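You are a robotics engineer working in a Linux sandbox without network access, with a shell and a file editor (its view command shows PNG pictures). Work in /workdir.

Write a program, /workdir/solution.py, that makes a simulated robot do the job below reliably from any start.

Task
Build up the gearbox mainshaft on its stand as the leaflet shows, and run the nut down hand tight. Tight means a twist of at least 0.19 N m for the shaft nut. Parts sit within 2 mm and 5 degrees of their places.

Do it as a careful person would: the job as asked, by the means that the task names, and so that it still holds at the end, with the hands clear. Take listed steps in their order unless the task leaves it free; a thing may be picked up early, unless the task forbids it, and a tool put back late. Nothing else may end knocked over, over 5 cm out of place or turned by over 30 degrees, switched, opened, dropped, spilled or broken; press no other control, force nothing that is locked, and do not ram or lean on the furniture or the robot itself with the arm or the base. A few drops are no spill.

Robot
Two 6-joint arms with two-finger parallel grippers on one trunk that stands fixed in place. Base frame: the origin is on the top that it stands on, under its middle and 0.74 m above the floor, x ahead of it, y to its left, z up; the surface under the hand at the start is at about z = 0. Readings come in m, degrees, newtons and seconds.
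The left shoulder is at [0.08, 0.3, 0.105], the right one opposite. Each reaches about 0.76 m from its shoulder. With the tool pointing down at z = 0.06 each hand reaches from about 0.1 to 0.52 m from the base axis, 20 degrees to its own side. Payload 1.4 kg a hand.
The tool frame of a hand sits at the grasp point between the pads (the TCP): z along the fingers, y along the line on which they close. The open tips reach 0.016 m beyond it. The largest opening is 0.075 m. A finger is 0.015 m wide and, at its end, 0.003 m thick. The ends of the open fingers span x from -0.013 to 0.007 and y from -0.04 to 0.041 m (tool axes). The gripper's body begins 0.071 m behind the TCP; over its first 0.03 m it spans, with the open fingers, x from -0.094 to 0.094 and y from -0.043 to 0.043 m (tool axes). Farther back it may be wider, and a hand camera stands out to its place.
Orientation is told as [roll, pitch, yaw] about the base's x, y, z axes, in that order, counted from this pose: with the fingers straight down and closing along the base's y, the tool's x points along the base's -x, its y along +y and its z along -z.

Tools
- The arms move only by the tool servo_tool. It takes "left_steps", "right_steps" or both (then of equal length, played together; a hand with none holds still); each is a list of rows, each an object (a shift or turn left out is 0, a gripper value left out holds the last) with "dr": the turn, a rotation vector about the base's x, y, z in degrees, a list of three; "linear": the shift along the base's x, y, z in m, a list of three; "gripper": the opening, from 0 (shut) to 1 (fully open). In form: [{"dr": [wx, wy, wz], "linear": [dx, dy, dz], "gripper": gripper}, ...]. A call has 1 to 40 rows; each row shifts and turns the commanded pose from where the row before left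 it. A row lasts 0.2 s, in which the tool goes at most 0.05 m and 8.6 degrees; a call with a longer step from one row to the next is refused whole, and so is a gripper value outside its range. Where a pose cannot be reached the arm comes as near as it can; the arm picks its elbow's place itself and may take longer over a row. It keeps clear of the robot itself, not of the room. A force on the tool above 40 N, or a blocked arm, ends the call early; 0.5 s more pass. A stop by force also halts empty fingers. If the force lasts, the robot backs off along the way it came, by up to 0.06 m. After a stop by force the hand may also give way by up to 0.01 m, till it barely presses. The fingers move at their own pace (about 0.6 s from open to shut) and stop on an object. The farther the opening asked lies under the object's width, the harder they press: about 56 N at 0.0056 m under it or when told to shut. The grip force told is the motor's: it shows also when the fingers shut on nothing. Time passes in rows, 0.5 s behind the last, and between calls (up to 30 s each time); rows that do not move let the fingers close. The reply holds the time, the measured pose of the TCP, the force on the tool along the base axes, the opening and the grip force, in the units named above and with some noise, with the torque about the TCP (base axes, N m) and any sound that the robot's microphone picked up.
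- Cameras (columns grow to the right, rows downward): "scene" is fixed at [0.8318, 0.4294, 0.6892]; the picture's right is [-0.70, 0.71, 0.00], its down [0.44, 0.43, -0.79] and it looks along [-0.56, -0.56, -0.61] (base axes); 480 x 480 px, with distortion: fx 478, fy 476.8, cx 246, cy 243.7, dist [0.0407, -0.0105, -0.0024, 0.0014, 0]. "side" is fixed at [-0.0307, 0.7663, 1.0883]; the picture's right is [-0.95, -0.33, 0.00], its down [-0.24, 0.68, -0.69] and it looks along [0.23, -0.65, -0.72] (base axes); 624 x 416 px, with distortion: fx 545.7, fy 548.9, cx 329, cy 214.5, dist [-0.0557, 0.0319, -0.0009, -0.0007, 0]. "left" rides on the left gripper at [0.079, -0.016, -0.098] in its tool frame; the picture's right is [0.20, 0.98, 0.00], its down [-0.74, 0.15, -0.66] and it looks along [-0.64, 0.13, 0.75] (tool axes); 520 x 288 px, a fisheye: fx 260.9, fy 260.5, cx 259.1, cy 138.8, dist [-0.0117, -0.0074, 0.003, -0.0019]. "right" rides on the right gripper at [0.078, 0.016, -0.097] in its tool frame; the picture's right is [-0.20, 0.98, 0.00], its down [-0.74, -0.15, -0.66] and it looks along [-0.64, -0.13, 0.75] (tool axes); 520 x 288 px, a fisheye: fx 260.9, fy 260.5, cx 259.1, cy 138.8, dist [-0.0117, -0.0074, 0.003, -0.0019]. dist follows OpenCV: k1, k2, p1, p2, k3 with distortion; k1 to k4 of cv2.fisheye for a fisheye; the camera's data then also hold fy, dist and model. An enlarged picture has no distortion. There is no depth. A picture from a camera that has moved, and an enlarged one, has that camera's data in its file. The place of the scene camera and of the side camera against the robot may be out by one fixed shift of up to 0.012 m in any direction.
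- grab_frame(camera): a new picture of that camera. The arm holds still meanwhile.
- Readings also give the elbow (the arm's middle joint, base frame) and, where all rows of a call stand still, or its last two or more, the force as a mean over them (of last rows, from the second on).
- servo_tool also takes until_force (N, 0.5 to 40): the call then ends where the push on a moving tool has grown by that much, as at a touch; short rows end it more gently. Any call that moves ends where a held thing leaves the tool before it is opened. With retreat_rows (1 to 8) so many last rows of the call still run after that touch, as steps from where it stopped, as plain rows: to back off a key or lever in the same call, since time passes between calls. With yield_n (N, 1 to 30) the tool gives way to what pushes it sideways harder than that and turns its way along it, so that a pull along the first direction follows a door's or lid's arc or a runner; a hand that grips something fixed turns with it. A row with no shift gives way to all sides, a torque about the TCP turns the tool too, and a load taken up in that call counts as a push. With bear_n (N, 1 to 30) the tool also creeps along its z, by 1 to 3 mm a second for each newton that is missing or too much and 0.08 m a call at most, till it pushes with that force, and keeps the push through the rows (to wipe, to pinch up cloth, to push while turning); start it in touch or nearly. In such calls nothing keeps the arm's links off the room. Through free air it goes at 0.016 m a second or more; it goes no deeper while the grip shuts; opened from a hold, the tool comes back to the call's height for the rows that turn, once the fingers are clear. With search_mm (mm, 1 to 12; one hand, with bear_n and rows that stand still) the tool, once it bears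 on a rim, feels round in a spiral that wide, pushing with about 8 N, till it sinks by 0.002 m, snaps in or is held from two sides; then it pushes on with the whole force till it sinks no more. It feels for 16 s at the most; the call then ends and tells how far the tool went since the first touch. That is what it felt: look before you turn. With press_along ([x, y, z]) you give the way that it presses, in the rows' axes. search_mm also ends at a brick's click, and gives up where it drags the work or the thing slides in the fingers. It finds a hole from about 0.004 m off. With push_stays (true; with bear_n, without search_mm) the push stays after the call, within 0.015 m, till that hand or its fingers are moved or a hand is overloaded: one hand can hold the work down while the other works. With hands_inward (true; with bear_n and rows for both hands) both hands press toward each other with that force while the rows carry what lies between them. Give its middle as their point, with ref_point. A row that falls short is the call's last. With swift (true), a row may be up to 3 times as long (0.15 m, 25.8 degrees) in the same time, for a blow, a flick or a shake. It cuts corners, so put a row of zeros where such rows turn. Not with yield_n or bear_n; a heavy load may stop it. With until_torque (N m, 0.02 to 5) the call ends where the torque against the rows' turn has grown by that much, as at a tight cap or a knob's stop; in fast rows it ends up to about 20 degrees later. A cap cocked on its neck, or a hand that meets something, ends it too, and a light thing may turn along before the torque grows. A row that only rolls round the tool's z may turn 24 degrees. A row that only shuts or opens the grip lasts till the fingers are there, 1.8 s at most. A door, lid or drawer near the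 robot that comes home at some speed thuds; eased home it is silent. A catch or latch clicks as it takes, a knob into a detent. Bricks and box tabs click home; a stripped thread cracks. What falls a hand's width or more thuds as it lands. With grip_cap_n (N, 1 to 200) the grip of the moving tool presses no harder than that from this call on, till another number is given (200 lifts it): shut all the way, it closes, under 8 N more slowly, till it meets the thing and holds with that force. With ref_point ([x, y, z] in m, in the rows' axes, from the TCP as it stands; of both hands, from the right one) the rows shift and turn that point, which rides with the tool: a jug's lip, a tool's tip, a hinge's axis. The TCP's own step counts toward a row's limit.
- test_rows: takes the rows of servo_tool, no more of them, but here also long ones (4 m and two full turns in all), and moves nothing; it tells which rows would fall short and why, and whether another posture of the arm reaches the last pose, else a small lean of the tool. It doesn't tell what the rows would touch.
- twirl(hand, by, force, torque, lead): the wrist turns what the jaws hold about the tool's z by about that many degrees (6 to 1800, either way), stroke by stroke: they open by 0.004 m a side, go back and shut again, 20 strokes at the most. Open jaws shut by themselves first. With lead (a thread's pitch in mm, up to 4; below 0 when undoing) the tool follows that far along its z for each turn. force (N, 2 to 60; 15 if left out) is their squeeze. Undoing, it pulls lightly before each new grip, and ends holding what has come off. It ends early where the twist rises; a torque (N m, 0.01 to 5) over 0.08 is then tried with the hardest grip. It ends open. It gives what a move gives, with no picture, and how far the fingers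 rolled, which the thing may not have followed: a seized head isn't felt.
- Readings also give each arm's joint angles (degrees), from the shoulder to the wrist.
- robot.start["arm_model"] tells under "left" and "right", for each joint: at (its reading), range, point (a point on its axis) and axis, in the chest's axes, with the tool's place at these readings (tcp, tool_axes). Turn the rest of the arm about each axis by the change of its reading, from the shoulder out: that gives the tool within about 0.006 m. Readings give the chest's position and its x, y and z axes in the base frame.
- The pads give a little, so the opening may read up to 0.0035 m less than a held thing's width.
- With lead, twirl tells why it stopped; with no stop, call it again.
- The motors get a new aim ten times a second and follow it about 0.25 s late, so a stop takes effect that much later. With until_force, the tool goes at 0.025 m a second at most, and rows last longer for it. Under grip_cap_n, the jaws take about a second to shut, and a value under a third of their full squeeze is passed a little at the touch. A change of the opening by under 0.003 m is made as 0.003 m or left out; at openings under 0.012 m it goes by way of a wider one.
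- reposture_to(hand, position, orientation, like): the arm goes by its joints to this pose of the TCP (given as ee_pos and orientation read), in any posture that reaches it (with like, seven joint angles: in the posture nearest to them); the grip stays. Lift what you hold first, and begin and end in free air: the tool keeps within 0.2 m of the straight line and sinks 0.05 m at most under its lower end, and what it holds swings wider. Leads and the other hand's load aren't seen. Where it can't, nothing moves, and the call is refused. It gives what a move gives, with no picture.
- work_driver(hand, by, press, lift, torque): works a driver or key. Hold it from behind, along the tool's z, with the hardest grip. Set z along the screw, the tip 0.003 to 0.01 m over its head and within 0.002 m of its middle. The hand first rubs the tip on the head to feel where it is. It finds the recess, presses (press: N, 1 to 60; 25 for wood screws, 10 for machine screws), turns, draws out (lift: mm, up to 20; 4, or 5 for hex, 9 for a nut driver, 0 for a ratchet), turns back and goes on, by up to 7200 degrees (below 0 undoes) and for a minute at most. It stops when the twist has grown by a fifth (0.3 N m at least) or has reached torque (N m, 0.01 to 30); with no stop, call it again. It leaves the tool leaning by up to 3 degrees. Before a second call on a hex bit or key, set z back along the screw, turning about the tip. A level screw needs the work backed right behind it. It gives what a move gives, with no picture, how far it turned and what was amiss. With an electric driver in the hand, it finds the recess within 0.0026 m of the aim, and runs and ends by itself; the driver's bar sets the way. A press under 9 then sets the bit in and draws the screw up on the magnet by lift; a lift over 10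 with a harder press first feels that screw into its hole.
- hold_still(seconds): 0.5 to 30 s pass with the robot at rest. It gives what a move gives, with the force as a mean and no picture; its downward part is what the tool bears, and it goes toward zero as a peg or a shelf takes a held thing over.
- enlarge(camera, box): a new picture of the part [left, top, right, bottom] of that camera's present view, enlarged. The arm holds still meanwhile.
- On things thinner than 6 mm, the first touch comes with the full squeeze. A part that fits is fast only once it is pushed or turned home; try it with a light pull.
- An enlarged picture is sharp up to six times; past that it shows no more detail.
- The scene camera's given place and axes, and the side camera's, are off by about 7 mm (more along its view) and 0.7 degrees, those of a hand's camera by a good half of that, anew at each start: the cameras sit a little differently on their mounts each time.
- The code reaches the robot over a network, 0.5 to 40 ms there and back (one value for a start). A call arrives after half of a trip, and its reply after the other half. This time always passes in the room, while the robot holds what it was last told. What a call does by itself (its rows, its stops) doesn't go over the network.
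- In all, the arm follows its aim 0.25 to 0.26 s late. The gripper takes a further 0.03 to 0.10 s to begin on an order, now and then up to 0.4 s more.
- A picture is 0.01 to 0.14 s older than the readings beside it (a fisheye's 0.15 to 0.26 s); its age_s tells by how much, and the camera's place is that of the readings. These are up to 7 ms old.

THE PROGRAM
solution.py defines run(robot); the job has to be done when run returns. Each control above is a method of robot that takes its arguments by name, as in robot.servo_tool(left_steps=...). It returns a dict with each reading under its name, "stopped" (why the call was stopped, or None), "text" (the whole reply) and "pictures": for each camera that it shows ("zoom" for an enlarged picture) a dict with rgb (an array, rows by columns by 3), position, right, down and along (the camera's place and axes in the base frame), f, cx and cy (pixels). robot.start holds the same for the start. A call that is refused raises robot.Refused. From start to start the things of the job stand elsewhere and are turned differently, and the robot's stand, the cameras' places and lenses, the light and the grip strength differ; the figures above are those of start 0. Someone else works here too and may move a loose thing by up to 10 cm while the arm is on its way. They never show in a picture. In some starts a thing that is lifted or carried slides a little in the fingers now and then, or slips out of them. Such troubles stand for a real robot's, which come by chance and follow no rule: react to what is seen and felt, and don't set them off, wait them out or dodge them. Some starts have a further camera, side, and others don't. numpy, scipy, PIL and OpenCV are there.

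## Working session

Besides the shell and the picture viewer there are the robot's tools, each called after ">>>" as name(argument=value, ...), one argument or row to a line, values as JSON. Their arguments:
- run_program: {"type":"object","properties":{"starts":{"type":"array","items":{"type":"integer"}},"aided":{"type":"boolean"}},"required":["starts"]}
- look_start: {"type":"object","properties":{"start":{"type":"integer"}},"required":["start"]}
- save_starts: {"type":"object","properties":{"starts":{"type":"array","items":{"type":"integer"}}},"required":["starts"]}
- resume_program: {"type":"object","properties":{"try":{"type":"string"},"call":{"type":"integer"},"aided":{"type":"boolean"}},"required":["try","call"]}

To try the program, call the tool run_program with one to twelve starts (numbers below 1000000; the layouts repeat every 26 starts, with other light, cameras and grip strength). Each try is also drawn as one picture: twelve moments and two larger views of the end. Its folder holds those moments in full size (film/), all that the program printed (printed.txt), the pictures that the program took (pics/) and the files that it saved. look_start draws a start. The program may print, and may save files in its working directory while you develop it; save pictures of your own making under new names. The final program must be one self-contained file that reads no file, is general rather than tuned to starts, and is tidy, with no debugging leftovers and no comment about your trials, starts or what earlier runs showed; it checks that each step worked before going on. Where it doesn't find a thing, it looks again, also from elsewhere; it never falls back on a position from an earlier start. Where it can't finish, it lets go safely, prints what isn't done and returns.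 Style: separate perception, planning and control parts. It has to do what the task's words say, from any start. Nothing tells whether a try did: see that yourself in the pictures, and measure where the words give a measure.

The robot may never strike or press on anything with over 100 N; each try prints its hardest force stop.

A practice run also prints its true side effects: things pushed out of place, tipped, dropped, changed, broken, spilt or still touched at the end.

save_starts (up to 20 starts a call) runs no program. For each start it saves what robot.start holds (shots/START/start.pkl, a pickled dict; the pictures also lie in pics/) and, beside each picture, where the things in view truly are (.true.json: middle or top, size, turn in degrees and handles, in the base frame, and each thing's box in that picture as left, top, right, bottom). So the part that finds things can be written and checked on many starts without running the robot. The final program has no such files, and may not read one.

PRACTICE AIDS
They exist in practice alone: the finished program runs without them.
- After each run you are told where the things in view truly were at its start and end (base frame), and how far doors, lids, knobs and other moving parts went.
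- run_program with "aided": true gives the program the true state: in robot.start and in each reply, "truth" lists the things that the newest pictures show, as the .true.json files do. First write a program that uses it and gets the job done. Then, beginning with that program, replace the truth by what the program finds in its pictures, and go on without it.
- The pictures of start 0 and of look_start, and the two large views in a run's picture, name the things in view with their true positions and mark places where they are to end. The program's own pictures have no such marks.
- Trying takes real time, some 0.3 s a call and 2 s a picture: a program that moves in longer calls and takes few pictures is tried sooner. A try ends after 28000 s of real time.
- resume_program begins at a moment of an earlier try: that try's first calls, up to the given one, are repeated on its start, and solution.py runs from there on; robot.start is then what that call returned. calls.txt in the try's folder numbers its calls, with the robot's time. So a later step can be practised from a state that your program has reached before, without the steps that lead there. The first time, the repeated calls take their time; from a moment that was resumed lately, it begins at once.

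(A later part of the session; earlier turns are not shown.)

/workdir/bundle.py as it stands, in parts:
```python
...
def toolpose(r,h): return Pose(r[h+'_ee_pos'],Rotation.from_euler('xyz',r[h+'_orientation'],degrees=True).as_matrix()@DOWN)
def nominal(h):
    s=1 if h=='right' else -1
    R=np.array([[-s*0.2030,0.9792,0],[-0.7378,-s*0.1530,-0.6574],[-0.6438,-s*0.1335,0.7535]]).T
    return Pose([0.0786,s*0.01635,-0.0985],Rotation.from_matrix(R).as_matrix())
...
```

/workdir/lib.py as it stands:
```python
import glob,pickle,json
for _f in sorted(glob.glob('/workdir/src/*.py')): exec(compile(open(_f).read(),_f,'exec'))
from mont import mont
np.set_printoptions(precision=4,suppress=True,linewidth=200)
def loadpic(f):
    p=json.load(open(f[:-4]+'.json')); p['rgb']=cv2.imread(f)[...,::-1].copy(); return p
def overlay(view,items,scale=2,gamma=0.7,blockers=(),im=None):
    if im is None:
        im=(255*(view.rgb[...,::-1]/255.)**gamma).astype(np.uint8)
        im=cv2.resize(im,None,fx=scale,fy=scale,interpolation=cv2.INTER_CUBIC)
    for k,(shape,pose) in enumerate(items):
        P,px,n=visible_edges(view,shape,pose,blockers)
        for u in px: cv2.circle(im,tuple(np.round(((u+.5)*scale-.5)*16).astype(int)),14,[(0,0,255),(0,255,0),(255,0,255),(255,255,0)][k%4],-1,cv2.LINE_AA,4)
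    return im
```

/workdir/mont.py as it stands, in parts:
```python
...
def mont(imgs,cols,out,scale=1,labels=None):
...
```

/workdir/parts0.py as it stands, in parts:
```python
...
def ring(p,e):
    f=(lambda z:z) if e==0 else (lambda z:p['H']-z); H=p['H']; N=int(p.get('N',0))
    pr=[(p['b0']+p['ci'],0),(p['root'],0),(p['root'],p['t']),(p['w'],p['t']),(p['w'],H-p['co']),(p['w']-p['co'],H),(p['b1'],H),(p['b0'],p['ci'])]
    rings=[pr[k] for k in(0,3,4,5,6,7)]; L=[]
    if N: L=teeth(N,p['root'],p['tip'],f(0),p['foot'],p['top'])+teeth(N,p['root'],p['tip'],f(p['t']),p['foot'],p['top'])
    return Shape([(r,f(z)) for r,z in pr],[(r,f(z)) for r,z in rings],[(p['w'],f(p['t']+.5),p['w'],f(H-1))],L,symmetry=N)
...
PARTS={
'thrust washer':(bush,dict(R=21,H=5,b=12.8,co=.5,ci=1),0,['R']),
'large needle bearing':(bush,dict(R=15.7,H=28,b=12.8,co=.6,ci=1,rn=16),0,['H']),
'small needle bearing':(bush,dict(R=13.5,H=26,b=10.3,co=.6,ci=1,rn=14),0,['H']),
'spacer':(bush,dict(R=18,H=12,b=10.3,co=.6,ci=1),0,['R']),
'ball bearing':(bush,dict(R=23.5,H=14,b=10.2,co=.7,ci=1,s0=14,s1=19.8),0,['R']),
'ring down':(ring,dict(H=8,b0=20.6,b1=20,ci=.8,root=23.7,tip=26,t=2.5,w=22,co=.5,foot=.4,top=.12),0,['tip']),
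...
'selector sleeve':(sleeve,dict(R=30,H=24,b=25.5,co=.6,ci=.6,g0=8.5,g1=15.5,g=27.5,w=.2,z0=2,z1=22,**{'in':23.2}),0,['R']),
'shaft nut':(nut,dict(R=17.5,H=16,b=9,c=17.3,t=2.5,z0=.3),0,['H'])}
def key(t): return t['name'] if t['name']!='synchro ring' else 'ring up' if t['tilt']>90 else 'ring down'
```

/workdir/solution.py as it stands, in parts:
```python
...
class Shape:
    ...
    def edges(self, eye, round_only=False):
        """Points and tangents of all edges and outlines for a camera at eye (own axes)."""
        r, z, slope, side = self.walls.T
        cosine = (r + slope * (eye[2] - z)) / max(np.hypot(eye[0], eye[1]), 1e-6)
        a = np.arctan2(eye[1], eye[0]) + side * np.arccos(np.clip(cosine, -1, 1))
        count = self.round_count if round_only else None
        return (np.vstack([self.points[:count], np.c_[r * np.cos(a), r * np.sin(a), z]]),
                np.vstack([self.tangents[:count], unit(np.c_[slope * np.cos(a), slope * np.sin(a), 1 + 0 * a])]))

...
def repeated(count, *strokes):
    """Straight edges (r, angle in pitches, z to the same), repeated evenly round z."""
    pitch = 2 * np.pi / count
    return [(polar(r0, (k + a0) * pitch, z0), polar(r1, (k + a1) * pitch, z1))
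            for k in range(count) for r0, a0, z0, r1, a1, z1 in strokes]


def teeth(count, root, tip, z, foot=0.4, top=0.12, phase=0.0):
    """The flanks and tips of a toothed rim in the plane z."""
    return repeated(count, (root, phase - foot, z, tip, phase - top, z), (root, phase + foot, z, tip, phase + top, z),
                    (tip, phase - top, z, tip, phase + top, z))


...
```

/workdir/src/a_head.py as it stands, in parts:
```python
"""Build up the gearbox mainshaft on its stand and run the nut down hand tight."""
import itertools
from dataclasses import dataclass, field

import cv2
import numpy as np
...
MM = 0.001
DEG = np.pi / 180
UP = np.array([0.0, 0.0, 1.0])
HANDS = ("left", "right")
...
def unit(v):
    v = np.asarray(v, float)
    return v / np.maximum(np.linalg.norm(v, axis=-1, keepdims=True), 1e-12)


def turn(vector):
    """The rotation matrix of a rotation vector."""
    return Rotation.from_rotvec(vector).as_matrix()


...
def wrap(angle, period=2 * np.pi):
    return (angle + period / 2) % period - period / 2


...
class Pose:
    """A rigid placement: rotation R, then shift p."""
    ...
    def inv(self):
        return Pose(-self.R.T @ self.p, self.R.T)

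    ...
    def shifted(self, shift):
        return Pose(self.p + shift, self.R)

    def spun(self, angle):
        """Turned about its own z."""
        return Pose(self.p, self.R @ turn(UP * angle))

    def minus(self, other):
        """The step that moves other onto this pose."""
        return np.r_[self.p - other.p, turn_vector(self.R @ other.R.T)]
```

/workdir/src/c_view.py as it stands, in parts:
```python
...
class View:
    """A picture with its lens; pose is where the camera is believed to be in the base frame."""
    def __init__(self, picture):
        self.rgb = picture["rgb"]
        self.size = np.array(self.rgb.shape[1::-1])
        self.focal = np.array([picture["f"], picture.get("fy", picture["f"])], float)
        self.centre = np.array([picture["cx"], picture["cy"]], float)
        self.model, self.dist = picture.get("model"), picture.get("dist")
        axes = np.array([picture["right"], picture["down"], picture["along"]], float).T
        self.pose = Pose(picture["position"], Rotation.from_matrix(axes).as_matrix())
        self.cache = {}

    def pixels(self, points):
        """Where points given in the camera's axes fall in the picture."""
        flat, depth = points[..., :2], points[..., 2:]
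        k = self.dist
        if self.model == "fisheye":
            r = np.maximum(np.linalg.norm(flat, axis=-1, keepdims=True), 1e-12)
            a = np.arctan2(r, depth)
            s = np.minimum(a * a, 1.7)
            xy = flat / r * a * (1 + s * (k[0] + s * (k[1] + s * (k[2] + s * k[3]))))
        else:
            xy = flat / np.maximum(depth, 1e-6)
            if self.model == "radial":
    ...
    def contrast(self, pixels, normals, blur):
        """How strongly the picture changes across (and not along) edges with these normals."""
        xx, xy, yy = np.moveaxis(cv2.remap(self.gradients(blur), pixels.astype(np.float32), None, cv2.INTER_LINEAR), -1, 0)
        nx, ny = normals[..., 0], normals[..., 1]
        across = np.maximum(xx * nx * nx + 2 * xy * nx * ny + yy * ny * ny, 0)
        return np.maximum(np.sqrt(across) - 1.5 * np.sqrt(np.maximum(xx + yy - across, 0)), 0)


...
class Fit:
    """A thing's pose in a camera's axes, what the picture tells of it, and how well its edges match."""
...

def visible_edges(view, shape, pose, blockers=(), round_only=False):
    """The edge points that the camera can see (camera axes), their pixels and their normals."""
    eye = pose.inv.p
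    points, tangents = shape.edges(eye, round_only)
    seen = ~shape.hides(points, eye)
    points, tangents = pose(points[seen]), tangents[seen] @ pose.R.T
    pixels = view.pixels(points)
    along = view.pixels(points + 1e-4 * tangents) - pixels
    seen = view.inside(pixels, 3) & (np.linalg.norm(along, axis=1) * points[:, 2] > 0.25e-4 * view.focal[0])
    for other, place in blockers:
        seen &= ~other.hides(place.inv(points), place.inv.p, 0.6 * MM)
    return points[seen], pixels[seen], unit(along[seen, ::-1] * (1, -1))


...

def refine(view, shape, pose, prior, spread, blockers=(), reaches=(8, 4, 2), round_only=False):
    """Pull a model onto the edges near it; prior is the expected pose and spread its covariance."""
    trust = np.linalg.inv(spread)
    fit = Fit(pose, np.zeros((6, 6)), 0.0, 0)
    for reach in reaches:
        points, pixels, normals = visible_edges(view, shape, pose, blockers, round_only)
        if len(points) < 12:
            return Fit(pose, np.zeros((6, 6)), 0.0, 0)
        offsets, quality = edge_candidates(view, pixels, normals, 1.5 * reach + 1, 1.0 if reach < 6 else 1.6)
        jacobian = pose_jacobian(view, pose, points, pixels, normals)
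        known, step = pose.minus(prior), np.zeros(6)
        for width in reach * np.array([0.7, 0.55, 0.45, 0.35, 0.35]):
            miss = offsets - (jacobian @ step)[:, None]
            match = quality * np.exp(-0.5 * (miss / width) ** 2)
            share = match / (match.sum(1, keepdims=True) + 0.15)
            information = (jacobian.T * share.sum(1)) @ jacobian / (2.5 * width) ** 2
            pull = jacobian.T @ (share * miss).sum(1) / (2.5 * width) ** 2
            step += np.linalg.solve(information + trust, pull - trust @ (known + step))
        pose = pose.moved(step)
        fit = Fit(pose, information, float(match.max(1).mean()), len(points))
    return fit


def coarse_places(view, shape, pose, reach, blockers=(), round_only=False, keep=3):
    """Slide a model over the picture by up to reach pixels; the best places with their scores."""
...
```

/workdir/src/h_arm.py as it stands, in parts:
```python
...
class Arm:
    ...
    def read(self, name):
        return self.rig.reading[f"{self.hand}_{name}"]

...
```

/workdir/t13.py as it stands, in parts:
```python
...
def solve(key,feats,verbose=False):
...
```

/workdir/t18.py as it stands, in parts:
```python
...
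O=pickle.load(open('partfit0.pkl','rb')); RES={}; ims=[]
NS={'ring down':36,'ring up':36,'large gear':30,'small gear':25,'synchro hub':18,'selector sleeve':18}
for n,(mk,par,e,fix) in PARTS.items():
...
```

View /workdir/v/a.png

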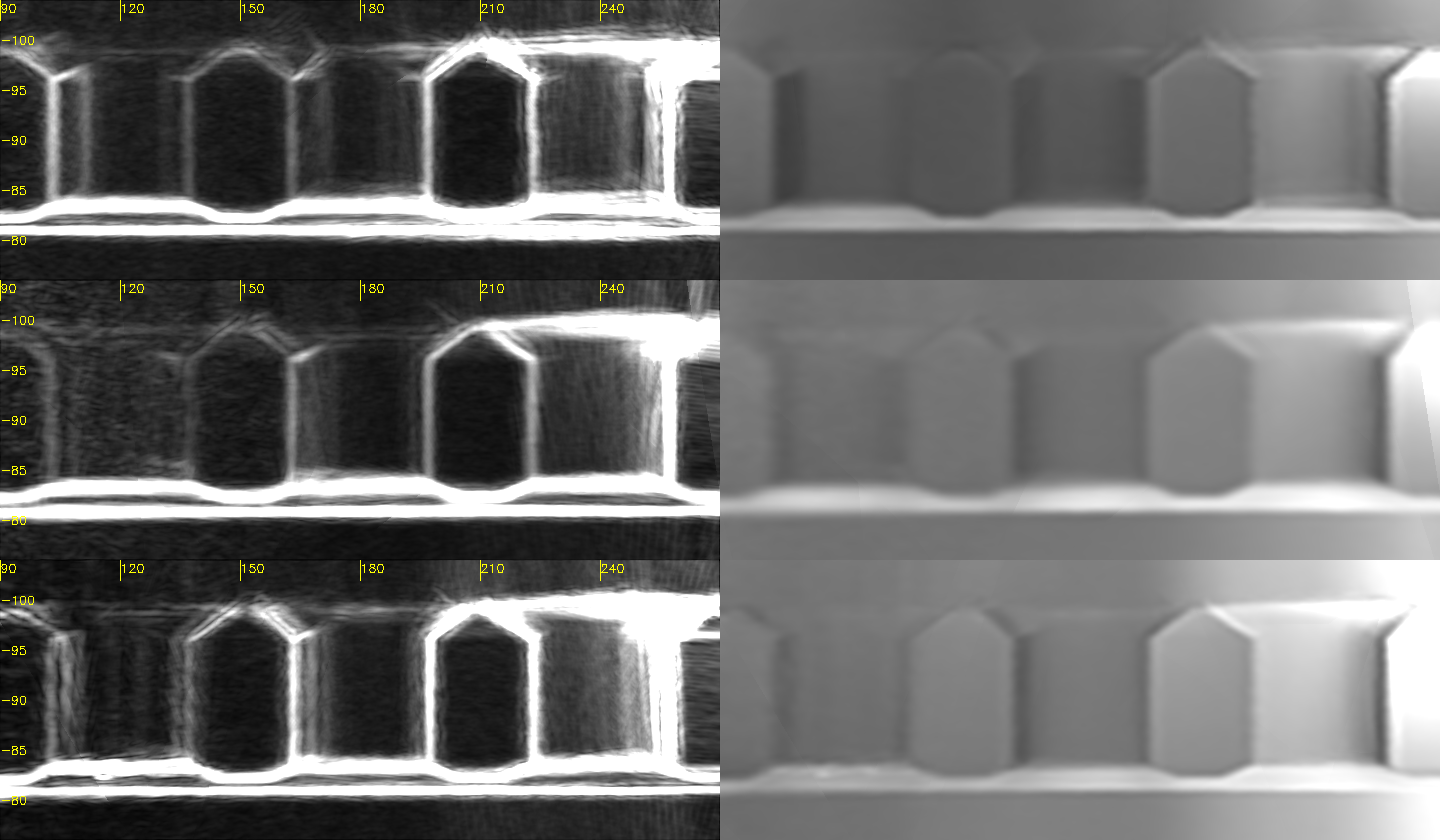

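```bash
cd /workdir && cat > src/b_shape.py <<'EOF'
# ======================================================================================
# Perception: models of the things
# ======================================================================================
class Shape:
    """The edges of a thing, given in mm about its own z.

    profiles: the sections (r, z) of its turned bodies; hulls: the corners of its other, convex pieces;
    rings: circular edges (r, z); walls: cones (r0, z0, r1, z1) that show an outline;
    lines: straight edges (from, to); symmetry: how often the straight edges repeat in one turn.
    """
    CELL, BORDER = 0.25 * MM, 2 * MM

    def __init__(self, profiles=(), rings=(), walls=(), lines=(), hulls=(), symmetry=0, spacing=1.5):
        self.profiles, self.hulls = [np.array(p, float) for p in profiles], [np.array(h, float) for h in hulls]
        self.rings, self.walls, self.lines = np.reshape(rings, (-1, 2)), np.reshape(walls, (-1, 4)), np.reshape(lines, (-1, 2, 3))
        self.symmetry, self.spacing = symmetry, spacing
        self.radius, self.height = np.vstack(self.profiles + [(0, 0)]).max(0) * MM

    def __add__(self, other):
        return Shape(self.profiles + other.profiles, np.vstack([self.rings, other.rings]), np.vstack([self.walls, other.walls]),
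                     np.vstack([self.lines, other.lines]), self.hulls + other.hulls, self.symmetry, self.spacing)

    def placed(self, z=0.0, spin=0.0, way=1):
        """Raised by z mm and turned; with way -1 it is first turned over."""
        R = turn(UP * spin) @ np.diag([1, way, way])
        return Shape([p * (1, way) + (0, z) for p in self.profiles], self.rings * (1, way) + (0, z),
                     self.walls * (1, way, 1, way) + (0, z, 0, z), self.lines @ R.T + UP * z,
                     [h @ R.T + UP * z for h in self.hulls], self.symmetry, self.spacing)

    @cached_property
    def turned_over(self):
        return self.placed(self.height / MM, way=-1)

    @cached_property
    def smooth(self):
        """Without the edges that depend on how it is turned."""
        return Shape(self.profiles, self.rings, self.walls, spacing=self.spacing)

    @cached_property
    def straight(self):
        """Only the edges that depend on how it is turned."""
        return Shape(self.profiles, lines=self.lines, hulls=self.hulls, spacing=self.spacing)

    @cached_property
    def planes(self):
        return [ConvexHull(corners * MM).equations for corners in self.hulls]

    @cached_property
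    def depth(self):
        """How far each cell of the section lies inside the turned bodies."""
        cells = np.zeros((int((self.height + 2 * self.BORDER) / self.CELL), int((self.radius + self.BORDER) / self.CELL)), np.uint8)
        for profile in self.profiles:
            cv2.fillPoly(cells, [np.round((profile * MM + (0, self.BORDER)) / self.CELL * 16).astype(np.int32)], 1, shift=4)
        return (cv2.distanceTransform(cells, cv2.DIST_L2, 3) - cv2.distanceTransform(1 - cells, cv2.DIST_L2, 3)) * self.CELL

    @cached_property
    def samples(self):
        """Points and tangents along the fixed edges, and (r, z, slope, side) along the walls."""
        points, tangents, rows = [np.zeros((0, 3))], [np.zeros((0, 3))], []
        for r, z in self.rings:
            a = np.linspace(0, 2 * np.pi, 8 * int(r * 0.8 / self.spacing + 1), endpoint=False)
            points.append(np.c_[r * np.cos(a), r * np.sin(a), z + 0 * a])
            tangents.append(np.c_[-np.sin(a), np.cos(a), 0 * a])
        for a, b in self.lines:
            n = int(np.linalg.norm(b - a) / self.spacing + 0.7) or 1
            points.append(a + (np.arange(n)[:, None] + 0.5) / n * (b - a))
            tangents.append(np.tile(unit(b - a), (n, 1)))
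        for r0, z0, r1, z1 in self.walls:
            n = int(abs(z1 - z0) / self.spacing * 1.5 + 0.7) or 1
            for t in (np.arange(n) + 0.5) / n:
                rows += [((r0 + t * (r1 - r0)) * MM, (z0 + t * (z1 - z0)) * MM, (r1 - r0) / (z1 - z0), s) for s in (1, -1)]
        return np.vstack(points) * MM, np.vstack(tangents), np.reshape(rows, (-1, 4))

    def edges(self, eye):
        """Points and tangents of all edges and outlines for a camera at eye (own axes)."""
        points, tangents, walls = self.samples
        r, z, slope, side = walls.T
        cosine = (r + slope * (eye[2] - z)) / max(np.hypot(eye[0], eye[1]), 1e-6)
        a = np.arctan2(eye[1], eye[0]) + side * np.arccos(np.clip(cosine, -1, 1))
        return (np.vstack([points, np.c_[r * np.cos(a), r * np.sin(a), z]]),
                np.vstack([tangents, unit(np.c_[slope * np.cos(a), slope * np.sin(a), 1 + 0 * a])]))

    def hides(self, points, eye, margin=-0.6 * MM):
        """Which points (own axes) lie behind the thing, grown by the margin, seen from eye."""
        hidden = np.zeros(len(points), bool)
        for planes in self.planes:
            here, there = points @ planes[:, :3].T + planes[:, 3] - margin, planes[:, :3] @ eye + planes[:, 3] - margin
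            crossing = here / np.where(abs(here - there) < 1e-12, 1e-12, here - there)
            hidden |= np.where(there < here, crossing, 0).max(1).clip(0) < np.where(there >= here, crossing, 1).min(1).clip(None, 1)
        if not self.radius:
            return hidden
        way = unit(eye - points)
        flat = np.maximum((way[:, :2] ** 2).sum(1), 1e-9)
        nearest = -(points[:, :2] * way[:, :2]).sum(1) / flat
        half = np.sqrt(np.maximum(nearest ** 2 + ((self.radius + margin) ** 2 - (points[:, :2] ** 2).sum(1)) / flat, 0))
        levels = (np.array([[-margin], [self.height + margin]]) - points[:, 2]) / np.where(abs(way[:, 2]) < 1e-9, 1e-9, way[:, 2])
        first = np.maximum(np.maximum(nearest - half, levels.min(0)), 0)
        last = np.minimum(np.minimum(nearest + half, levels.max(0)), np.linalg.norm(eye - points, axis=1))
        near = np.flatnonzero(last > first)
        t = first[near, None] + (last - first)[near, None] * np.linspace(0.01, 0.99, 36)
        x, y, z = (points[near, k, None] + t * way[near, k, None] for k in range(3))
        rows = np.clip((z + self.BORDER) / self.CELL + 0.5, 0, self.depth.shape[0] - 1).astype(int)
        columns = np.clip(np.hypot(x, y) / self.CELL + 0.5, 0, self.depth.shape[1] - 1).astype(int)
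        hidden[near] |= (self.depth[rows, columns] > -margin).any(1)
        return hidden


def polar(r, angle, z):
    return (r * np.cos(angle), r * np.sin(angle), z)


def repeated(count, *strokes):
    """Straight edges (r, angle in pitches, z to the same), repeated evenly round z."""
    pitch = 2 * np.pi / count
    return [(polar(r0, (k + a0) * pitch, z0), polar(r1, (k + a1) * pitch, z1))
            for k in range(count) for r0, a0, z0, r1, a1, z1 in strokes]


def teeth(count, root, tip, z, phase=0.0, foot=0.41, top=0.11):
    """The flanks and tips of a toothed rim in the plane z."""
    return repeated(count, (root, phase - foot, z, tip, phase - top, z), (root, phase + foot, z, tip, phase + top, z),
                    (tip, phase - top, z, tip, phase + top, z))


def splines(count, r, half, low, high, phase=0.0):
    """The long edges of splines whose faces at radius r are twice half a pitch's share wide."""
    return repeated(count, *[(r, phase + s * half, low, r, phase + s * half, high) for s in (1, -1)])


def cuboid(x, y, z):
    """The corners of a box from its three ranges."""
    return list(itertools.product(x, y, z))


def rectangle(x, y, z, inset=0.04):
    corners = np.array([(x, y, z), (-x, y, z), (-x, -y, z), (x, -y, z)])
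    return [(a + (b - a) * inset, b + (a - b) * inset) for a, b in zip(corners, np.roll(corners, 1, 0))]


def bush(radius, height, bore, inner=1.0, outer=0.6, rings=(), walls=None, groove=(), **more):
    """A chamfered ring."""
    side = [(radius, outer), *groove, (radius, height - outer), (radius - outer, height)]
    hole = [(bore + inner, height), (bore, height - inner), (bore, inner)]
    return Shape([[(bore + inner, 0), (radius - outer, 0)] + side + hole], side + hole + list(rings),
                 [(radius, 1, radius, height - 1)] if walls is None else walls, **more)


def needle_cage(radius, height, bore, count):
    cage = radius - 0.45
    walls = [(cage, 0.7, cage, 3.5), (radius - 0.05, 5, radius - 0.05, height - 5), (cage, height - 3.5, cage, height - 0.7)]
    return bush(cage, height, bore, walls=walls, lines=splines(count, radius - 0.3, 0.22, 5.5, height - 5.5), symmetry=count, spacing=2)


def synchro_ring():
    wall = [(21.5, 0), (24.35, 0), (24.35, 2.5), (22.6, 2.5), (22.6, 7), (22.1, 7.5), (20.5, 7.5), (20.5, 1)]
    return Shape([wall], wall[:1] + wall[3:], [(22.6, 3, 22.6, 6.5)], teeth(36, 24.35, 26, 0) + teeth(36, 24.35, 26, 2.5), symmetry=36)


def gear(radius, width, bore, count, twist):
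    """A helical gear with its dog ring and its cone on top."""
    height, root = width + 12, radius - 4
    cone = [(20.35, width + 4), (20.1, height - 1.2), (19, height), (bore + 1.25, height), (bore, height - 1.25), (bore, 1.25), (bore + 1.25, 0)]
    lines = teeth(count, root, radius, 0) + teeth(count, root, radius, width, twist)
    lines += repeated(count, *[(radius, s + twist * a, width * a, radius, s + twist * b, width * b)
                               for s in (0.11, -0.11) for a, b in ((0.1, 0.5), (0.5, 0.9))])
    return Shape([cone + [(root + 1, 0), (root + 1, width), (25, width), (25, width + 4)]], cone,
                 [(20.35, width + 4.5, 20.1, height - 1.5)], lines, symmetry=count, spacing=2)


def synchro_hub():
    lines = splines(18, 25.2, 0.2, 2, 13.5) + splines(18, 23, 0.22, 2, 13.5) + repeated(18, (25.2, -0.2, 1.8, 25.2, 0.2, 1.8))
    return bush(22.95, 16, 12.65, walls=(), lines=lines, symmetry=18)


def selector_sleeve():
    groove = [(30, 8.5), (27.8, 8.5), (27.8, 15.5), (30, 15.5)]
    lines = splines(18, 23.3, 0.2, 2, 22) + repeated(18, *[(23.3, s, 22.1, 25.4, s * 0.92, 22.1) for s in (0.2, -0.2)])
    return bush(30, 24, 25.4, 0.7, groove=groove, walls=[(30, 1, 30, 8.5), (30, 15.5, 30, 23)], lines=lines, symmetry=18, spacing=2)


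def shaft_nut():
    corner = 17.3
    lines = repeated(6, (corner, 0, 16, corner, 1, 16), (corner, 0, 2.5, corner, 1, 2.5), (corner, 0, 3.5, corner, 0, 15))
    return Shape([[(8.85, 0), (17.5, 0), (17.5, 2.5), (14.8, 2.5), (14.8, 16), (8.85, 16)]], [(17.5, 0.2), (17.5, 2.5), (8.85, 16)], (),
                 lines, [[polar(corner, k * np.pi / 3, z) for k in range(6) for z in (2.5, 16)]], symmetry=6)


def stand_shape():
    """The plate, its boss and the bare shaft."""
    body = [(0, 0), (28.25, 0), (28.25, 30.3), (27, 31.5), (11.5, 31.5), (11.5, 44), (19, 44), (19, 50), (12.5, 50), (12.5, 81), (11.5, 83),
            (11.5, 98), (10, 99), (10, 144), (8.5, 147), (8.5, 154), (7, 154), (7, 158), (5, 160), (0, 160)]
    rings = [(28.25, 10), (27.9, 30.1), (11.5, 30.5), (19, 44), (19, 50), (12.5, 50), (12.5, 81), (7, 158), (5, 160)]
    walls = [(28.25, 12, 28.25, 28), (11.5, 32, 11.5, 44), (19, 45, 19, 49), (12.45, 51, 12.45, 80), (9.95, 100, 9.95, 143.5),
             (8.5, 149, 8.5, 153), (6.95, 155, 6.95, 157.7)]
    return Shape([body], rings, walls, rectangle(58.9, 58.9, 10) + rectangle(60, 60, 1), [cuboid((-60, 60), (-60, 60), (0, 10))], 4, 2)


@lru_cache(maxsize=64)
def finger_shape(opening):
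    """The two fingers and the gripper's body in the tool's axes."""
    lines, hulls = [], [cuboid((-92, 6), (-48, 48), (-110, -66))]
    for side in (1, -1):
        def at(x, y, z):
            return np.array([x, side * (y + opening / MM / 2), z])
        heel, back, toe = at(-6.82, -0.28, 12.71), at(-43.98, 1.58, -30), at(6.15, -0.28, 13.6)
        tip, knee, root = at(6.15, 2.18, 15.5), at(6.19, 7.24, -13.3), at(6.35, 18.28, -40)
        for a, b, first, last in ((heel, back, 0.05, 1), (tip, knee, 0.08, 0.92), (knee, root, 0.08, 1), (heel, toe, 0.2, 0.8)):
            lines.append((a + (b - a) * first, a + (b - a) * last))
        lines.append((at(6.15, 0.3, 13.6), at(6.15, 2.2, 13.6)))
        waist = [knee, at(6.2, -0.3, -13.3), at(-29.5, 0.8, -13.3), at(-29.5, 5, -13.3)]
        hulls.append(waist + [heel, toe, tip, at(-6.82, 2.2, 13)])
        hulls.append(waist + [at(6.5, 30, -68), at(6.5, -0.3, -68), at(-77, 3, -68), at(-77, 25, -68)])
    return Shape(lines=lines, hulls=hulls, spacing=1.0)


@dataclass(eq=False)
class Kind:
    """A part: its width between the pads, and the heights of its underside on the shaft (seat) and of the fingertips over it (tips)."""
    name: str
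    shape: Shape
    width: float
    seat: float
    tips: float
    rest: float = 0.0

    @property
    def height(self):
        return self.shape.height


RIB_TOP = 16 * MM
SHAFT_TOP = 160 * MM
STAND = stand_shape()
SHAFT_SPLINES = Shape(STAND.profiles, lines=splines(6, 12.4, 0.217, 84.5, 96, 0.5))
KINDS = WASHER, LARGE_CAGE, LARGE_GEAR, LOWER_RING, HUB, SLEEVE, UPPER_RING, SMALL_CAGE, SMALL_GEAR, SPACER, BEARING, NUT = (
    Kind("thrust washer", bush(21, 5, 12.65), 42 * MM, 50 * MM, -4 * MM, RIB_TOP),
    Kind("large needle bearing", needle_cage(16, 28, 12.65, 24), 32 * MM, 55 * MM, 9 * MM),
    Kind("large gear", gear(34, 16, 16.15, 30, 1.0), 67.5 * MM, 55 * MM, 3 * MM),
    Kind("lower synchro ring", synchro_ring(), 52 * MM, 75 * MM, -3.5 * MM, RIB_TOP),
    Kind("synchro hub", synchro_hub(), 50 * MM, 83 * MM, 2.5 * MM),
    Kind("selector sleeve", selector_sleeve(), 60 * MM, 77.5 * MM, 3.5 * MM),
    Kind("upper synchro ring", synchro_ring().turned_over, 52 * MM, 99 * MM, 1 * MM, RIB_TOP),
    Kind("small needle bearing", needle_cage(14, 26, 10.15, 22), 28 * MM, 99 * MM, 10 * MM),
    Kind("small gear", gear(29, 14, 14.15, 25, 0.87).turned_over, 57.5 * MM, 99 * MM, 9 * MM),
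    Kind("spacer", bush(18, 12, 10.15), 36 * MM, 125 * MM, 2.2 * MM),
    Kind("ball bearing", bush(23.5, 14, 10.15, rings=[(14.05, 14), (19.75, 14)]), 47 * MM, 137 * MM, 2.5 * MM),
    Kind("shaft nut", shaft_nut(), 30 * MM, 151 * MM, 4.5 * MM))
EOF
python3 - <<'EOF'
s=open('/workdir/src/a_head.py').read()
s=s.replace("from dataclasses import dataclass, field\n","from dataclasses import dataclass\nfrom functools import cached_property, lru_cache\n")
s+='''

def spread(shift, angle):
    """The covariance of a pose from its standard deviations in mm and degrees, one or three of each."""
    return np.diag(np.r_[np.ones(3) * shift * MM, np.ones(3) * angle * DEG] ** 2)


def turned_spread(covariance, R):
    both = np.kron(np.eye(2), R)
    return both @ covariance @ both.T
'''
open('/workdir/src/a_head.py','w').write(s)
s=open('/workdir/src/c_view.py').read()
s=s.replace(", round_only=False","").replace(", round_only","")
s=s.replace('''        self.cache = {}

''','''        self.cache = {}

    def reduced(self, factor):
        """The same view with factor times fewer pixels each way."""
        if factor < 1.3:
            return self
        small = copy.copy(self)
        small.size, small.cache = np.round(self.size / factor).astype(int), {}
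        small.rgb = cv2.resize(self.rgb, tuple(map(int, small.size)), interpolation=cv2.INTER_AREA)
        small.focal, small.centre = self.focal * small.size / self.size, (self.centre + 0.5) * small.size / self.size - 0.5
        return small

''',1)
s=s.replace("def refine(view, shape, pose, prior, spread, blockers","def refine(view, shape, pose, prior, covariance, blockers").replace('prior is the expected pose and spread its covariance','prior is the expected pose').replace("np.linalg.inv(spread)","np.linalg.inv(covariance)")
s+='''

def best_spin(view, shape, pose, blockers=(), steps=12):
    """The pose turned about its z to where its straight edges match best."""
    def match(turned):
        _, pixels, normals = visible_edges(view, shape.straight, turned, blockers)
        c = view.contrast(pixels[None], normals[None], 1.3) if len(pixels) else np.zeros(1)
        return (c / (c + 4)).mean()
    return max((pose.spun(a) for a in np.arange(steps) * 2 * np.pi / steps / shape.symmetry), key=match)


def locate(view, shape, prior, covariance, blockers=(), spin_known=True):
    """Find a thing near its expected pose (camera axes): first coarsely in a reduced picture, then finely."""
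    middle = prior(UP * shape.height / 2)
    distance, size = np.linalg.norm(middle), max(shape.radius, 0.4 * shape.height) or 0.04
    small = view.reduced(view.focal[0] * size / distance / 42)
    along = unit(middle) @ covariance[:3, :3] @ unit(middle)
    across = np.linalg.eigvalsh(covariance[:3, :3] - np.outer(unit(middle), unit(middle) @ covariance[:3, :3]).T)[-1]
    reach = min(3 * np.sqrt(across) / distance * small.focal[0] + 2, 70)
    count = int(min(2.5 * np.sqrt(along) / distance, 0.15) / 0.035 + 0.5)
    turns = [0.0] if spin_known or not shape.hulls else np.arange(-0.5, 0.5, 1 / 12) * 2 * np.pi / shape.symmetry
    coarse = shape if spin_known or shape.hulls else shape.smooth
    places = [place for k in range(-count, count + 1) for a in turns
              for place in coarse_places(small, coarse, prior.shifted(middle * 0.035 * k).spun(a), reach, blockers)]
    if not spin_known:
        covariance = covariance + np.outer(np.r_[0, 0, 0, prior.axis], np.r_[0, 0, 0, prior.axis]) * (10 * DEG) ** 2

    def expected(pose):
        return prior if spin_known else prior.spun((prior.inv @ pose).yaw)

    def merit(fit):
        miss = fit.pose.minus(expected(fit.pose))
        return fit.score - 0.004 * miss @ np.linalg.solve(covariance, miss)

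    def pulled(picture, model, pose, reaches):
        return refine(picture, model, pose, expected(pose), covariance, blockers, reaches)

    fits = [pulled(small, coarse, pose, (4, 3, 2)) for _, pose in sorted(places, key=lambda place: -place[0])[:5]]
    finals, tried = [Fit(prior, np.zeros((6, 6)), 0.0, 0)], []
    for fit in sorted(fits, key=merit, reverse=True):
        if len(tried) < 3 and all(np.linalg.norm(fit.pose.minus(other)[:3]) > 0.7 * MM for other in tried):
            tried.append(fit.pose)
            pose = fit.pose
            if coarse is not shape and shape.symmetry:
                pose = best_spin(view, shape, pulled(view, coarse, pose, (6, 4)).pose, blockers)
            finals.append(pulled(view, shape, pose, (6, 4, 3, 2)))
    return max(finals, key=merit)
'''
open('/workdir/src/c_view.py','w').write(s)
s=open('/workdir/src/a_head.py').read()
s=s.replace("import itertools\n","import copy\nimport itertools\n")
open('/workdir/src/a_head.py','w').write(s)
EOF
cat > t21.py <<'EOF'
from bundle import *
import time
RES,O=pickle.load(open('partfit1.pkl','rb')) if 0 else (None,None)
NAME={'ring down':LOWER_RING,'ring up':UPPER_RING,**{k.name:k for k in KINDS}}
def key(t): return t['name'] if t['name']!='synchro ring' else 'ring up' if t['tilt']>90 else 'ring down'
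out={}; ims=[]
for run in('007_start3','007_start21'):
    F=pickle.load(open(f'runs/{run}/fing.pkl','rb')); M={}
    for h in HANDS:
        w,z=[(f[1][h+'_width'],f[3]) for f in F if f[0]==h][0]; f=locate(View(z),finger_shape(w),nominal(h).inv,spread([3,3,4.5],.35)); M[h]=f.pose.inv; print(h,round(f.score,2),M[h].minus(nominal(h))[:3]/MM)
    for t,h,r,f,z in pickle.load(open(f'runs/{run}/parts.pkl','rb')):
        K=NAME[key(t)]; v=View(z); cam=toolpose(r,h)@M[h]; bl=[(finger_shape(r[h+'_width']),M[h].inv)]
        W=Pose(np.array(t['centre'])-UP*K.height/2,turn(UP*t['yaw']*DEG)); t0=time.time()
        fit=locate(v,K.shape,cam.inv@W,spread(9,3),bl,False); P=cam@fit.pose
        out.setdefault(K.name,[]).append('%.2f/%+.0f'%(fit.score,wrap(P.yaw-W.yaw,2*np.pi/(K.shape.symmetry or 1e9))/DEG))
        if K in(LARGE_CAGE,SMALL_CAGE,HUB,LARGE_GEAR,SMALL_GEAR,SLEEVE) and len(out[K.name])==2: ims.append(overlay(v,[(K.shape,fit.pose)],1,.7,bl)[::-1,::-1])
for k,v in out.items(): print(k,*v)
print(time.time()-t0); mont(ims,3,'v/a.png')
EOF
time python3 t21.py
```

```text
left 0.85 [0.0343 0.5806 1.7591]
right 0.91 [-4.2243  1.1435 -1.1204]
left 0.9 [-4.4366  1.1965  2.9858]
right 0.86 [-5.7828  1.1445 -1.526 ]
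large needle bearing 0.39/-5 0.34/-5 0.30/-6 0.00/-7 0.00/+0 0.07/-4
small needle bearing 0.36/+7 0.37/-8 0.35/+8 0.34/+8
small gear 0.56/+7 0.58/-5 0.59/-5 0.58/-5
spacer 0.68/+0 0.00/+0 0.00/+0 0.73/+0 0.69/+0 0.56/+0
ball bearing 0.71/-0 0.79/+0 0.73/+0
thrust washer 0.61/-0 0.68/+0 0.74/+0
large gear 0.48/-4 0.43/-4 0.45/-4 0.53/+6 0.47/+5
lower synchro ring 0.52/-3 0.61/-3 0.51/-3 0.59/+2 0.68/+2 0.56/+4
synchro hub 0.37/+3 0.18/+3 0.19/-3 0.44/+1 0.45/+0 0.41/+0
selector sleeve 0.48/-7 0.39/-7 0.54/+8 0.58/+8 0.55/+9
upper synchro ring 0.54/-1 0.60/-1 0.06/+2 0.64/+4 0.64/+4 0.10/+5
shaft nut 0.58/+3 0.62/+3 0.59/+3 0.64/-2 0.61/-1 0.64/-1
0.7400014400482178
real	0m13.306s
user	0m13.674s
sys	0m0.822s
```

View /workdir/v/a.png

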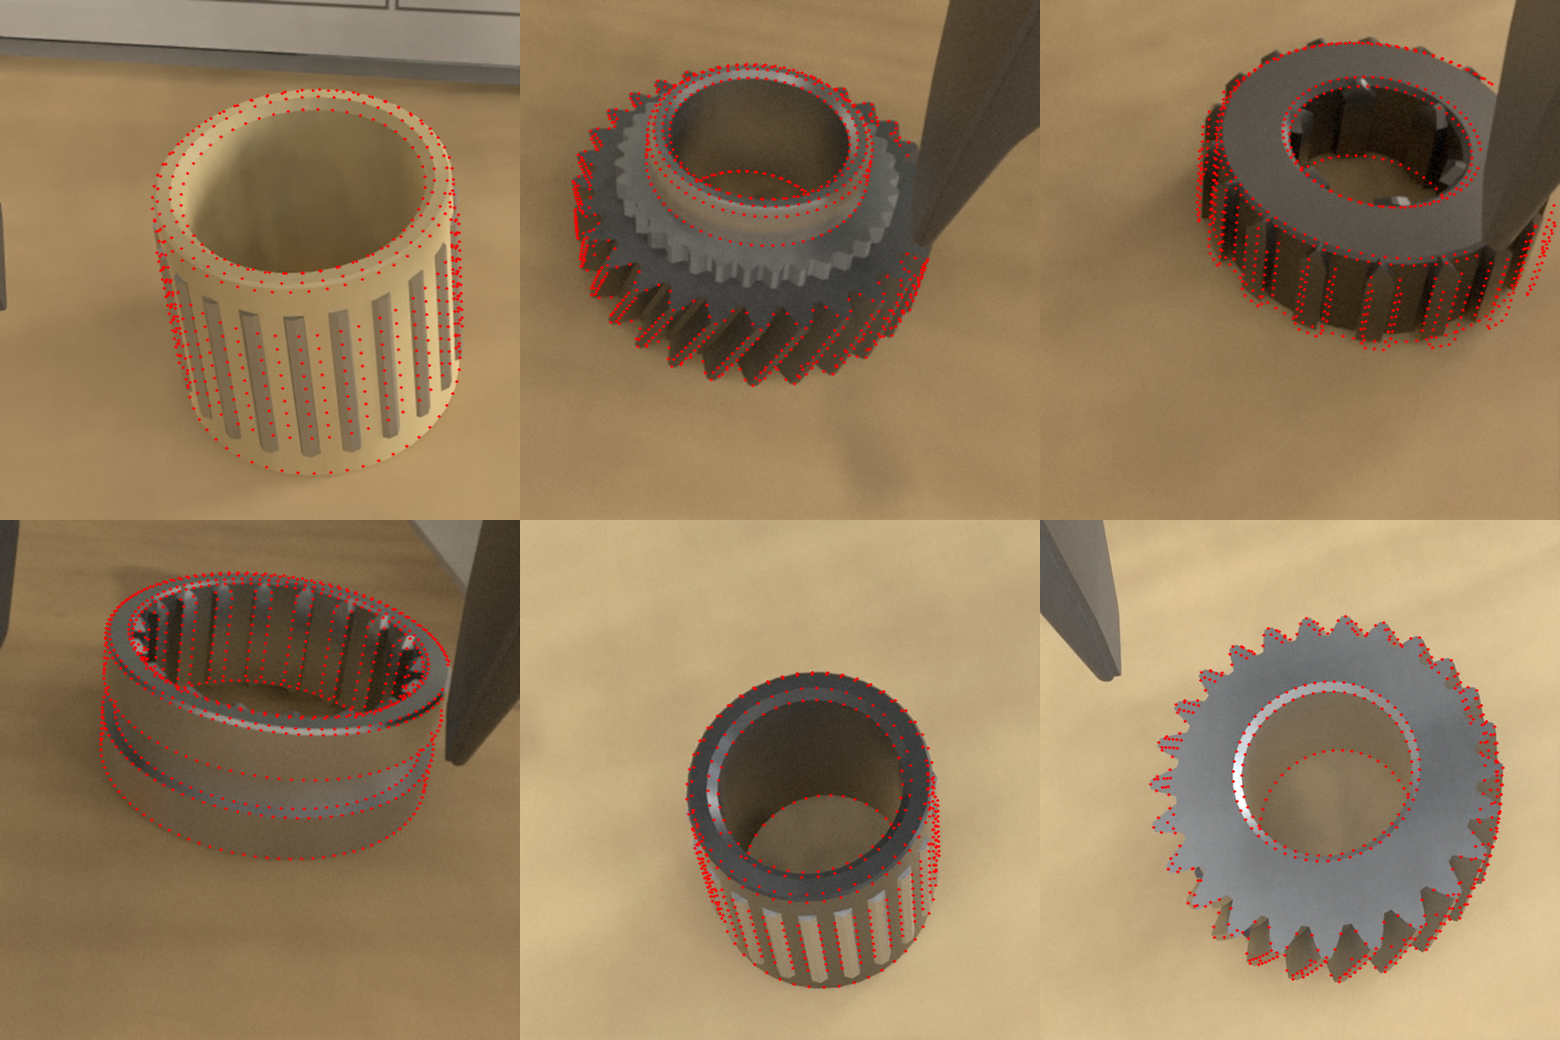

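```bash
cd /workdir && python3 - <<'EOF'
s=open('/workdir/src/b_shape.py').read()
s=s.replace('''        points, tangents, walls = self.samples
        r, z, slope, side = walls.T
''','''        points, tangents, walls = self.samples
        if self.symmetry > 6:
            crowded = (abs(tangents[:, 2]) > 0.5) & (abs((unit(points[:, :2]) * unit(eye[:2] - points[:, :2])).sum(1)) < 0.45)
            points, tangents = points[~crowded], tangents[~crowded]
        r, z, slope, side = walls.T
''')
open('/workdir/src/b_shape.py','w').write(s)
EOF
cat > t22.py <<'EOF'
exec(open('t21.py').read().split("out={}")[0])
V=[]
for run in('007_start3','007_start21'):
    F=pickle.load(open(f'runs/{run}/fing.pkl','rb')); M={}
    for h in HANDS:
        w,z=[(f[1][h+'_width'],f[3]) for f in F if f[0]==h][0]; f=locate(View(z),finger_shape(w),nominal(h).inv,spread([3,3,4.5],.35)); M[h]=f.pose.inv
    for t,h,r,f,z in pickle.load(open(f'runs/{run}/parts.pkl','rb')):
        K=NAME[key(t)]; v=View(z); cam=toolpose(r,h)@M[h]; bl=[(finger_shape(r[h+'_width']),M[h].inv)]
        W=Pose(np.array(t['centre'])-UP*K.height/2,turn(UP*t['yaw']*DEG))
        if K in(LARGE_CAGE,SMALL_CAGE,HUB):
            fit=locate(v,K.shape.smooth if K is not HUB else K.shape,cam.inv@W,spread(9,3),bl,False)
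            if fit.score>.3: V.append((K,v,fit.pose,bl))
for K,a in((LARGE_CAGE,(16,28,12.65)),(SMALL_CAGE,(14,26,10.15))):
    for n in range(18,25):
        sh=needle_cage(*a,n); print(K.name,n,[round(refine(v,sh,q:=best_spin(v,sh,p,bl),q,spread(1,1),bl,(4,3,2)).score,2) for k,v,p,bl in V if k is K])
rows=[]
for K,v,p,bl in V:
    if K is HUB:
        row=[]
        for r,z0,z1 in((10.6,0,16),):
            A,Z=np.meshgrid(np.radians(np.arange(0,360,.5)),np.arange(17,-1,-.1)); P=np.stack([r*np.cos(A),r*np.sin(A),Z],-1)*MM
            g=cv2.remap(v.rgb,v.pixels(p(P)).astype(np.float32),None,cv2.INTER_CUBIC)[...,::-1]; row.append(g)
        A,Rr=np.meshgrid(np.radians(np.arange(0,360,.5)),np.arange(16,7,-.05)); P=np.stack([Rr*np.cos(A),Rr*np.sin(A),0*A+14],-1)*MM
        row.append(cv2.remap(v.rgb,v.pixels(p(P)).astype(np.float32),None,cv2.INTER_CUBIC)[...,::-1])
        im=(255*(np.hstack([x[:180] for x in row])/255.)**.55).astype(np.uint8)
        for a in range(0,720,20): cv2.line(im,(a*2,0),(a*2,10),(0,255,255)); cv2.putText(im,str(a%360),(a*2,22),0,.35,(0,255,255))
        rows.append(im)
cv2.imwrite('v/a.png',np.vstack(rows))
EOF
time python3 t22.py
```

```text
large needle bearing 18 [0.45, 0.42, 0.4]
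large needle bearing 19 [0.41, 0.42, 0.4]
large needle bearing 20 [0.46, 0.44, 0.43]
large needle bearing 21 [0.43, 0.43, 0.32]
large needle bearing 22 [0.49, 0.46, 0.43]
large needle bearing 23 [0.51, 0.5, 0.41]
large needle bearing 24 [0.39, 0.38, 0.36]
small needle bearing 18 [0.43, 0.38, 0.45, 0.41]
small needle bearing 19 [0.41, 0.36, 0.43, 0.36]
small needle bearing 20 [0.39, 0.35, 0.44, 0.38]
small needle bearing 21 [0.39, 0.35, 0.4, 0.34]
small needle bearing 22 [0.43, 0.41, 0.4, 0.38]
small needle bearing 23 [0.43, 0.4, 0.49, 0.47]
small needle bearing 24 [0.38, 0.32, 0.4, 0.37]
real	0m4.280s
user	0m4.284s
sys	0m0.331s
```

View /workdir/v/a.png

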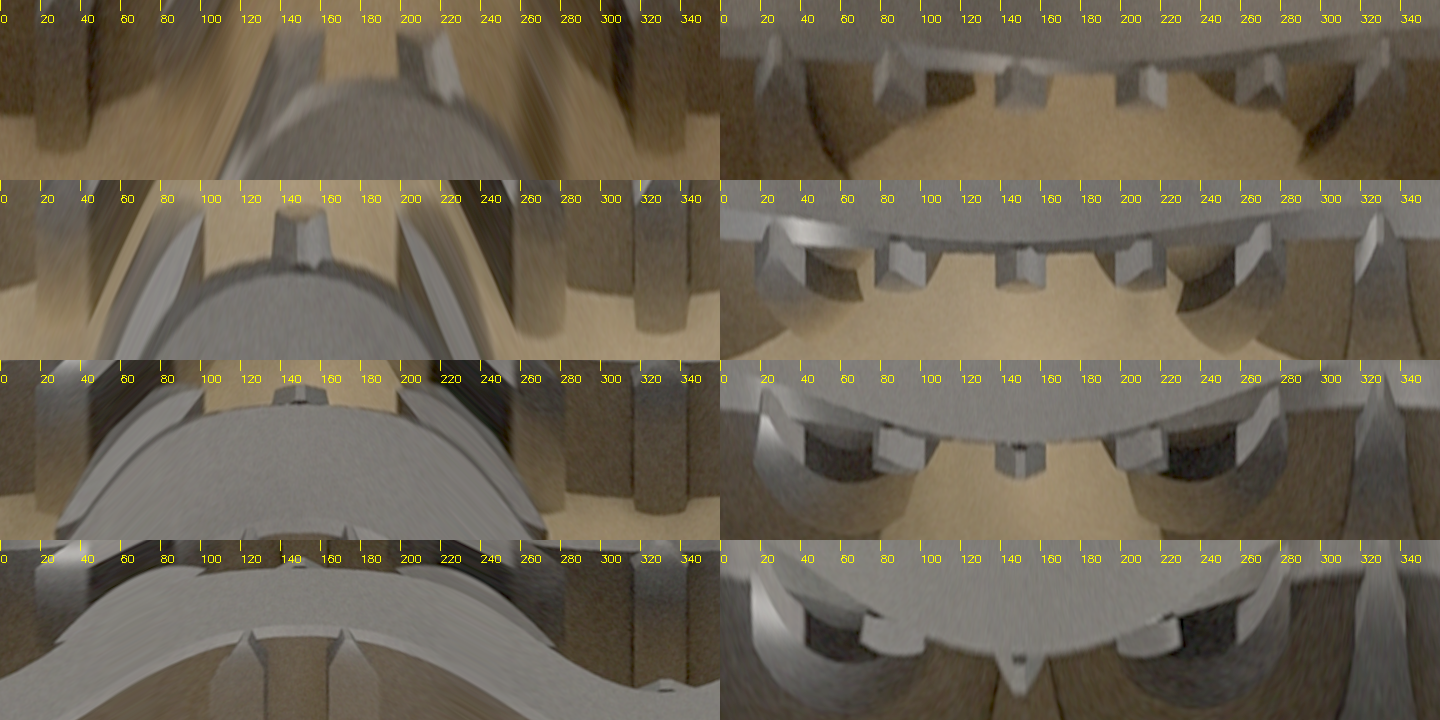

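```bash
cd /workdir && cat > t23.py <<'EOF'
exec(open('t22.py').read().split("for K,a in")[0])
rows=[]
for K,v,p,bl in V:
    if K is not HUB:
        r=K.width/2/MM-.3; a0=np.arctan2(*p.inv.p[1::-1])
        A,Z=np.meshgrid(a0+np.radians(np.arange(-75,75,.2)),np.arange(28,0,-.25)); P=np.stack([r*np.cos(A),r*np.sin(A),Z],-1)*MM
        g=cv2.remap(v.rgb,v.pixels(p(P)).astype(np.float32),None,cv2.INTER_CUBIC)[...,::-1]; rows.append(g)
        s=g[40:70].astype(float).mean((0,2)); s-=cv2.GaussianBlur(s[None],(0,0),60)[0]; ns=np.arange(18,27,.1)
        print(K.name,ns[np.argmax([abs((s*np.hanning(len(s))*np.exp(1j*n*A[0])).sum()) for n in ns])].round(1))
mont(rows,2,'v/a.png')
bore=Shape(HUB.shape.profiles,lines=splines(6,10.45,.217,2.5,13,.5)+repeated(6,*[(10.45,.283,z,10.45,.717,z) for z in (2,13.5)],*[(10.45,s,13.5,12.5,.5+(s-.5)*.85,13.5) for s in(.283,.717)]),spacing=1)
for K,v,p,bl in V:
    if K is HUB: print([round(refine(v,bore,p.spun(a*DEG),p.spun(a*DEG),spread(.05,.1),bl,(3,)).score,2) for a in (0,20,40)])
EOF
time python3 t23.py
```

```text
large needle bearing 22.6
large needle bearing 22.6
large needle bearing 22.5
small needle bearing 22.1
small needle bearing 22.4
small needle bearing 22.6
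small needle bearing 22.7
[0.24, 0.08, 0.08]
[0.33, 0.06, 0.06]
[0.26, 0.03, 0.04]
[0.19, 0.06, 0.05]
real	0m3.066s
user	0m3.147s
sys	0m0.249s
```

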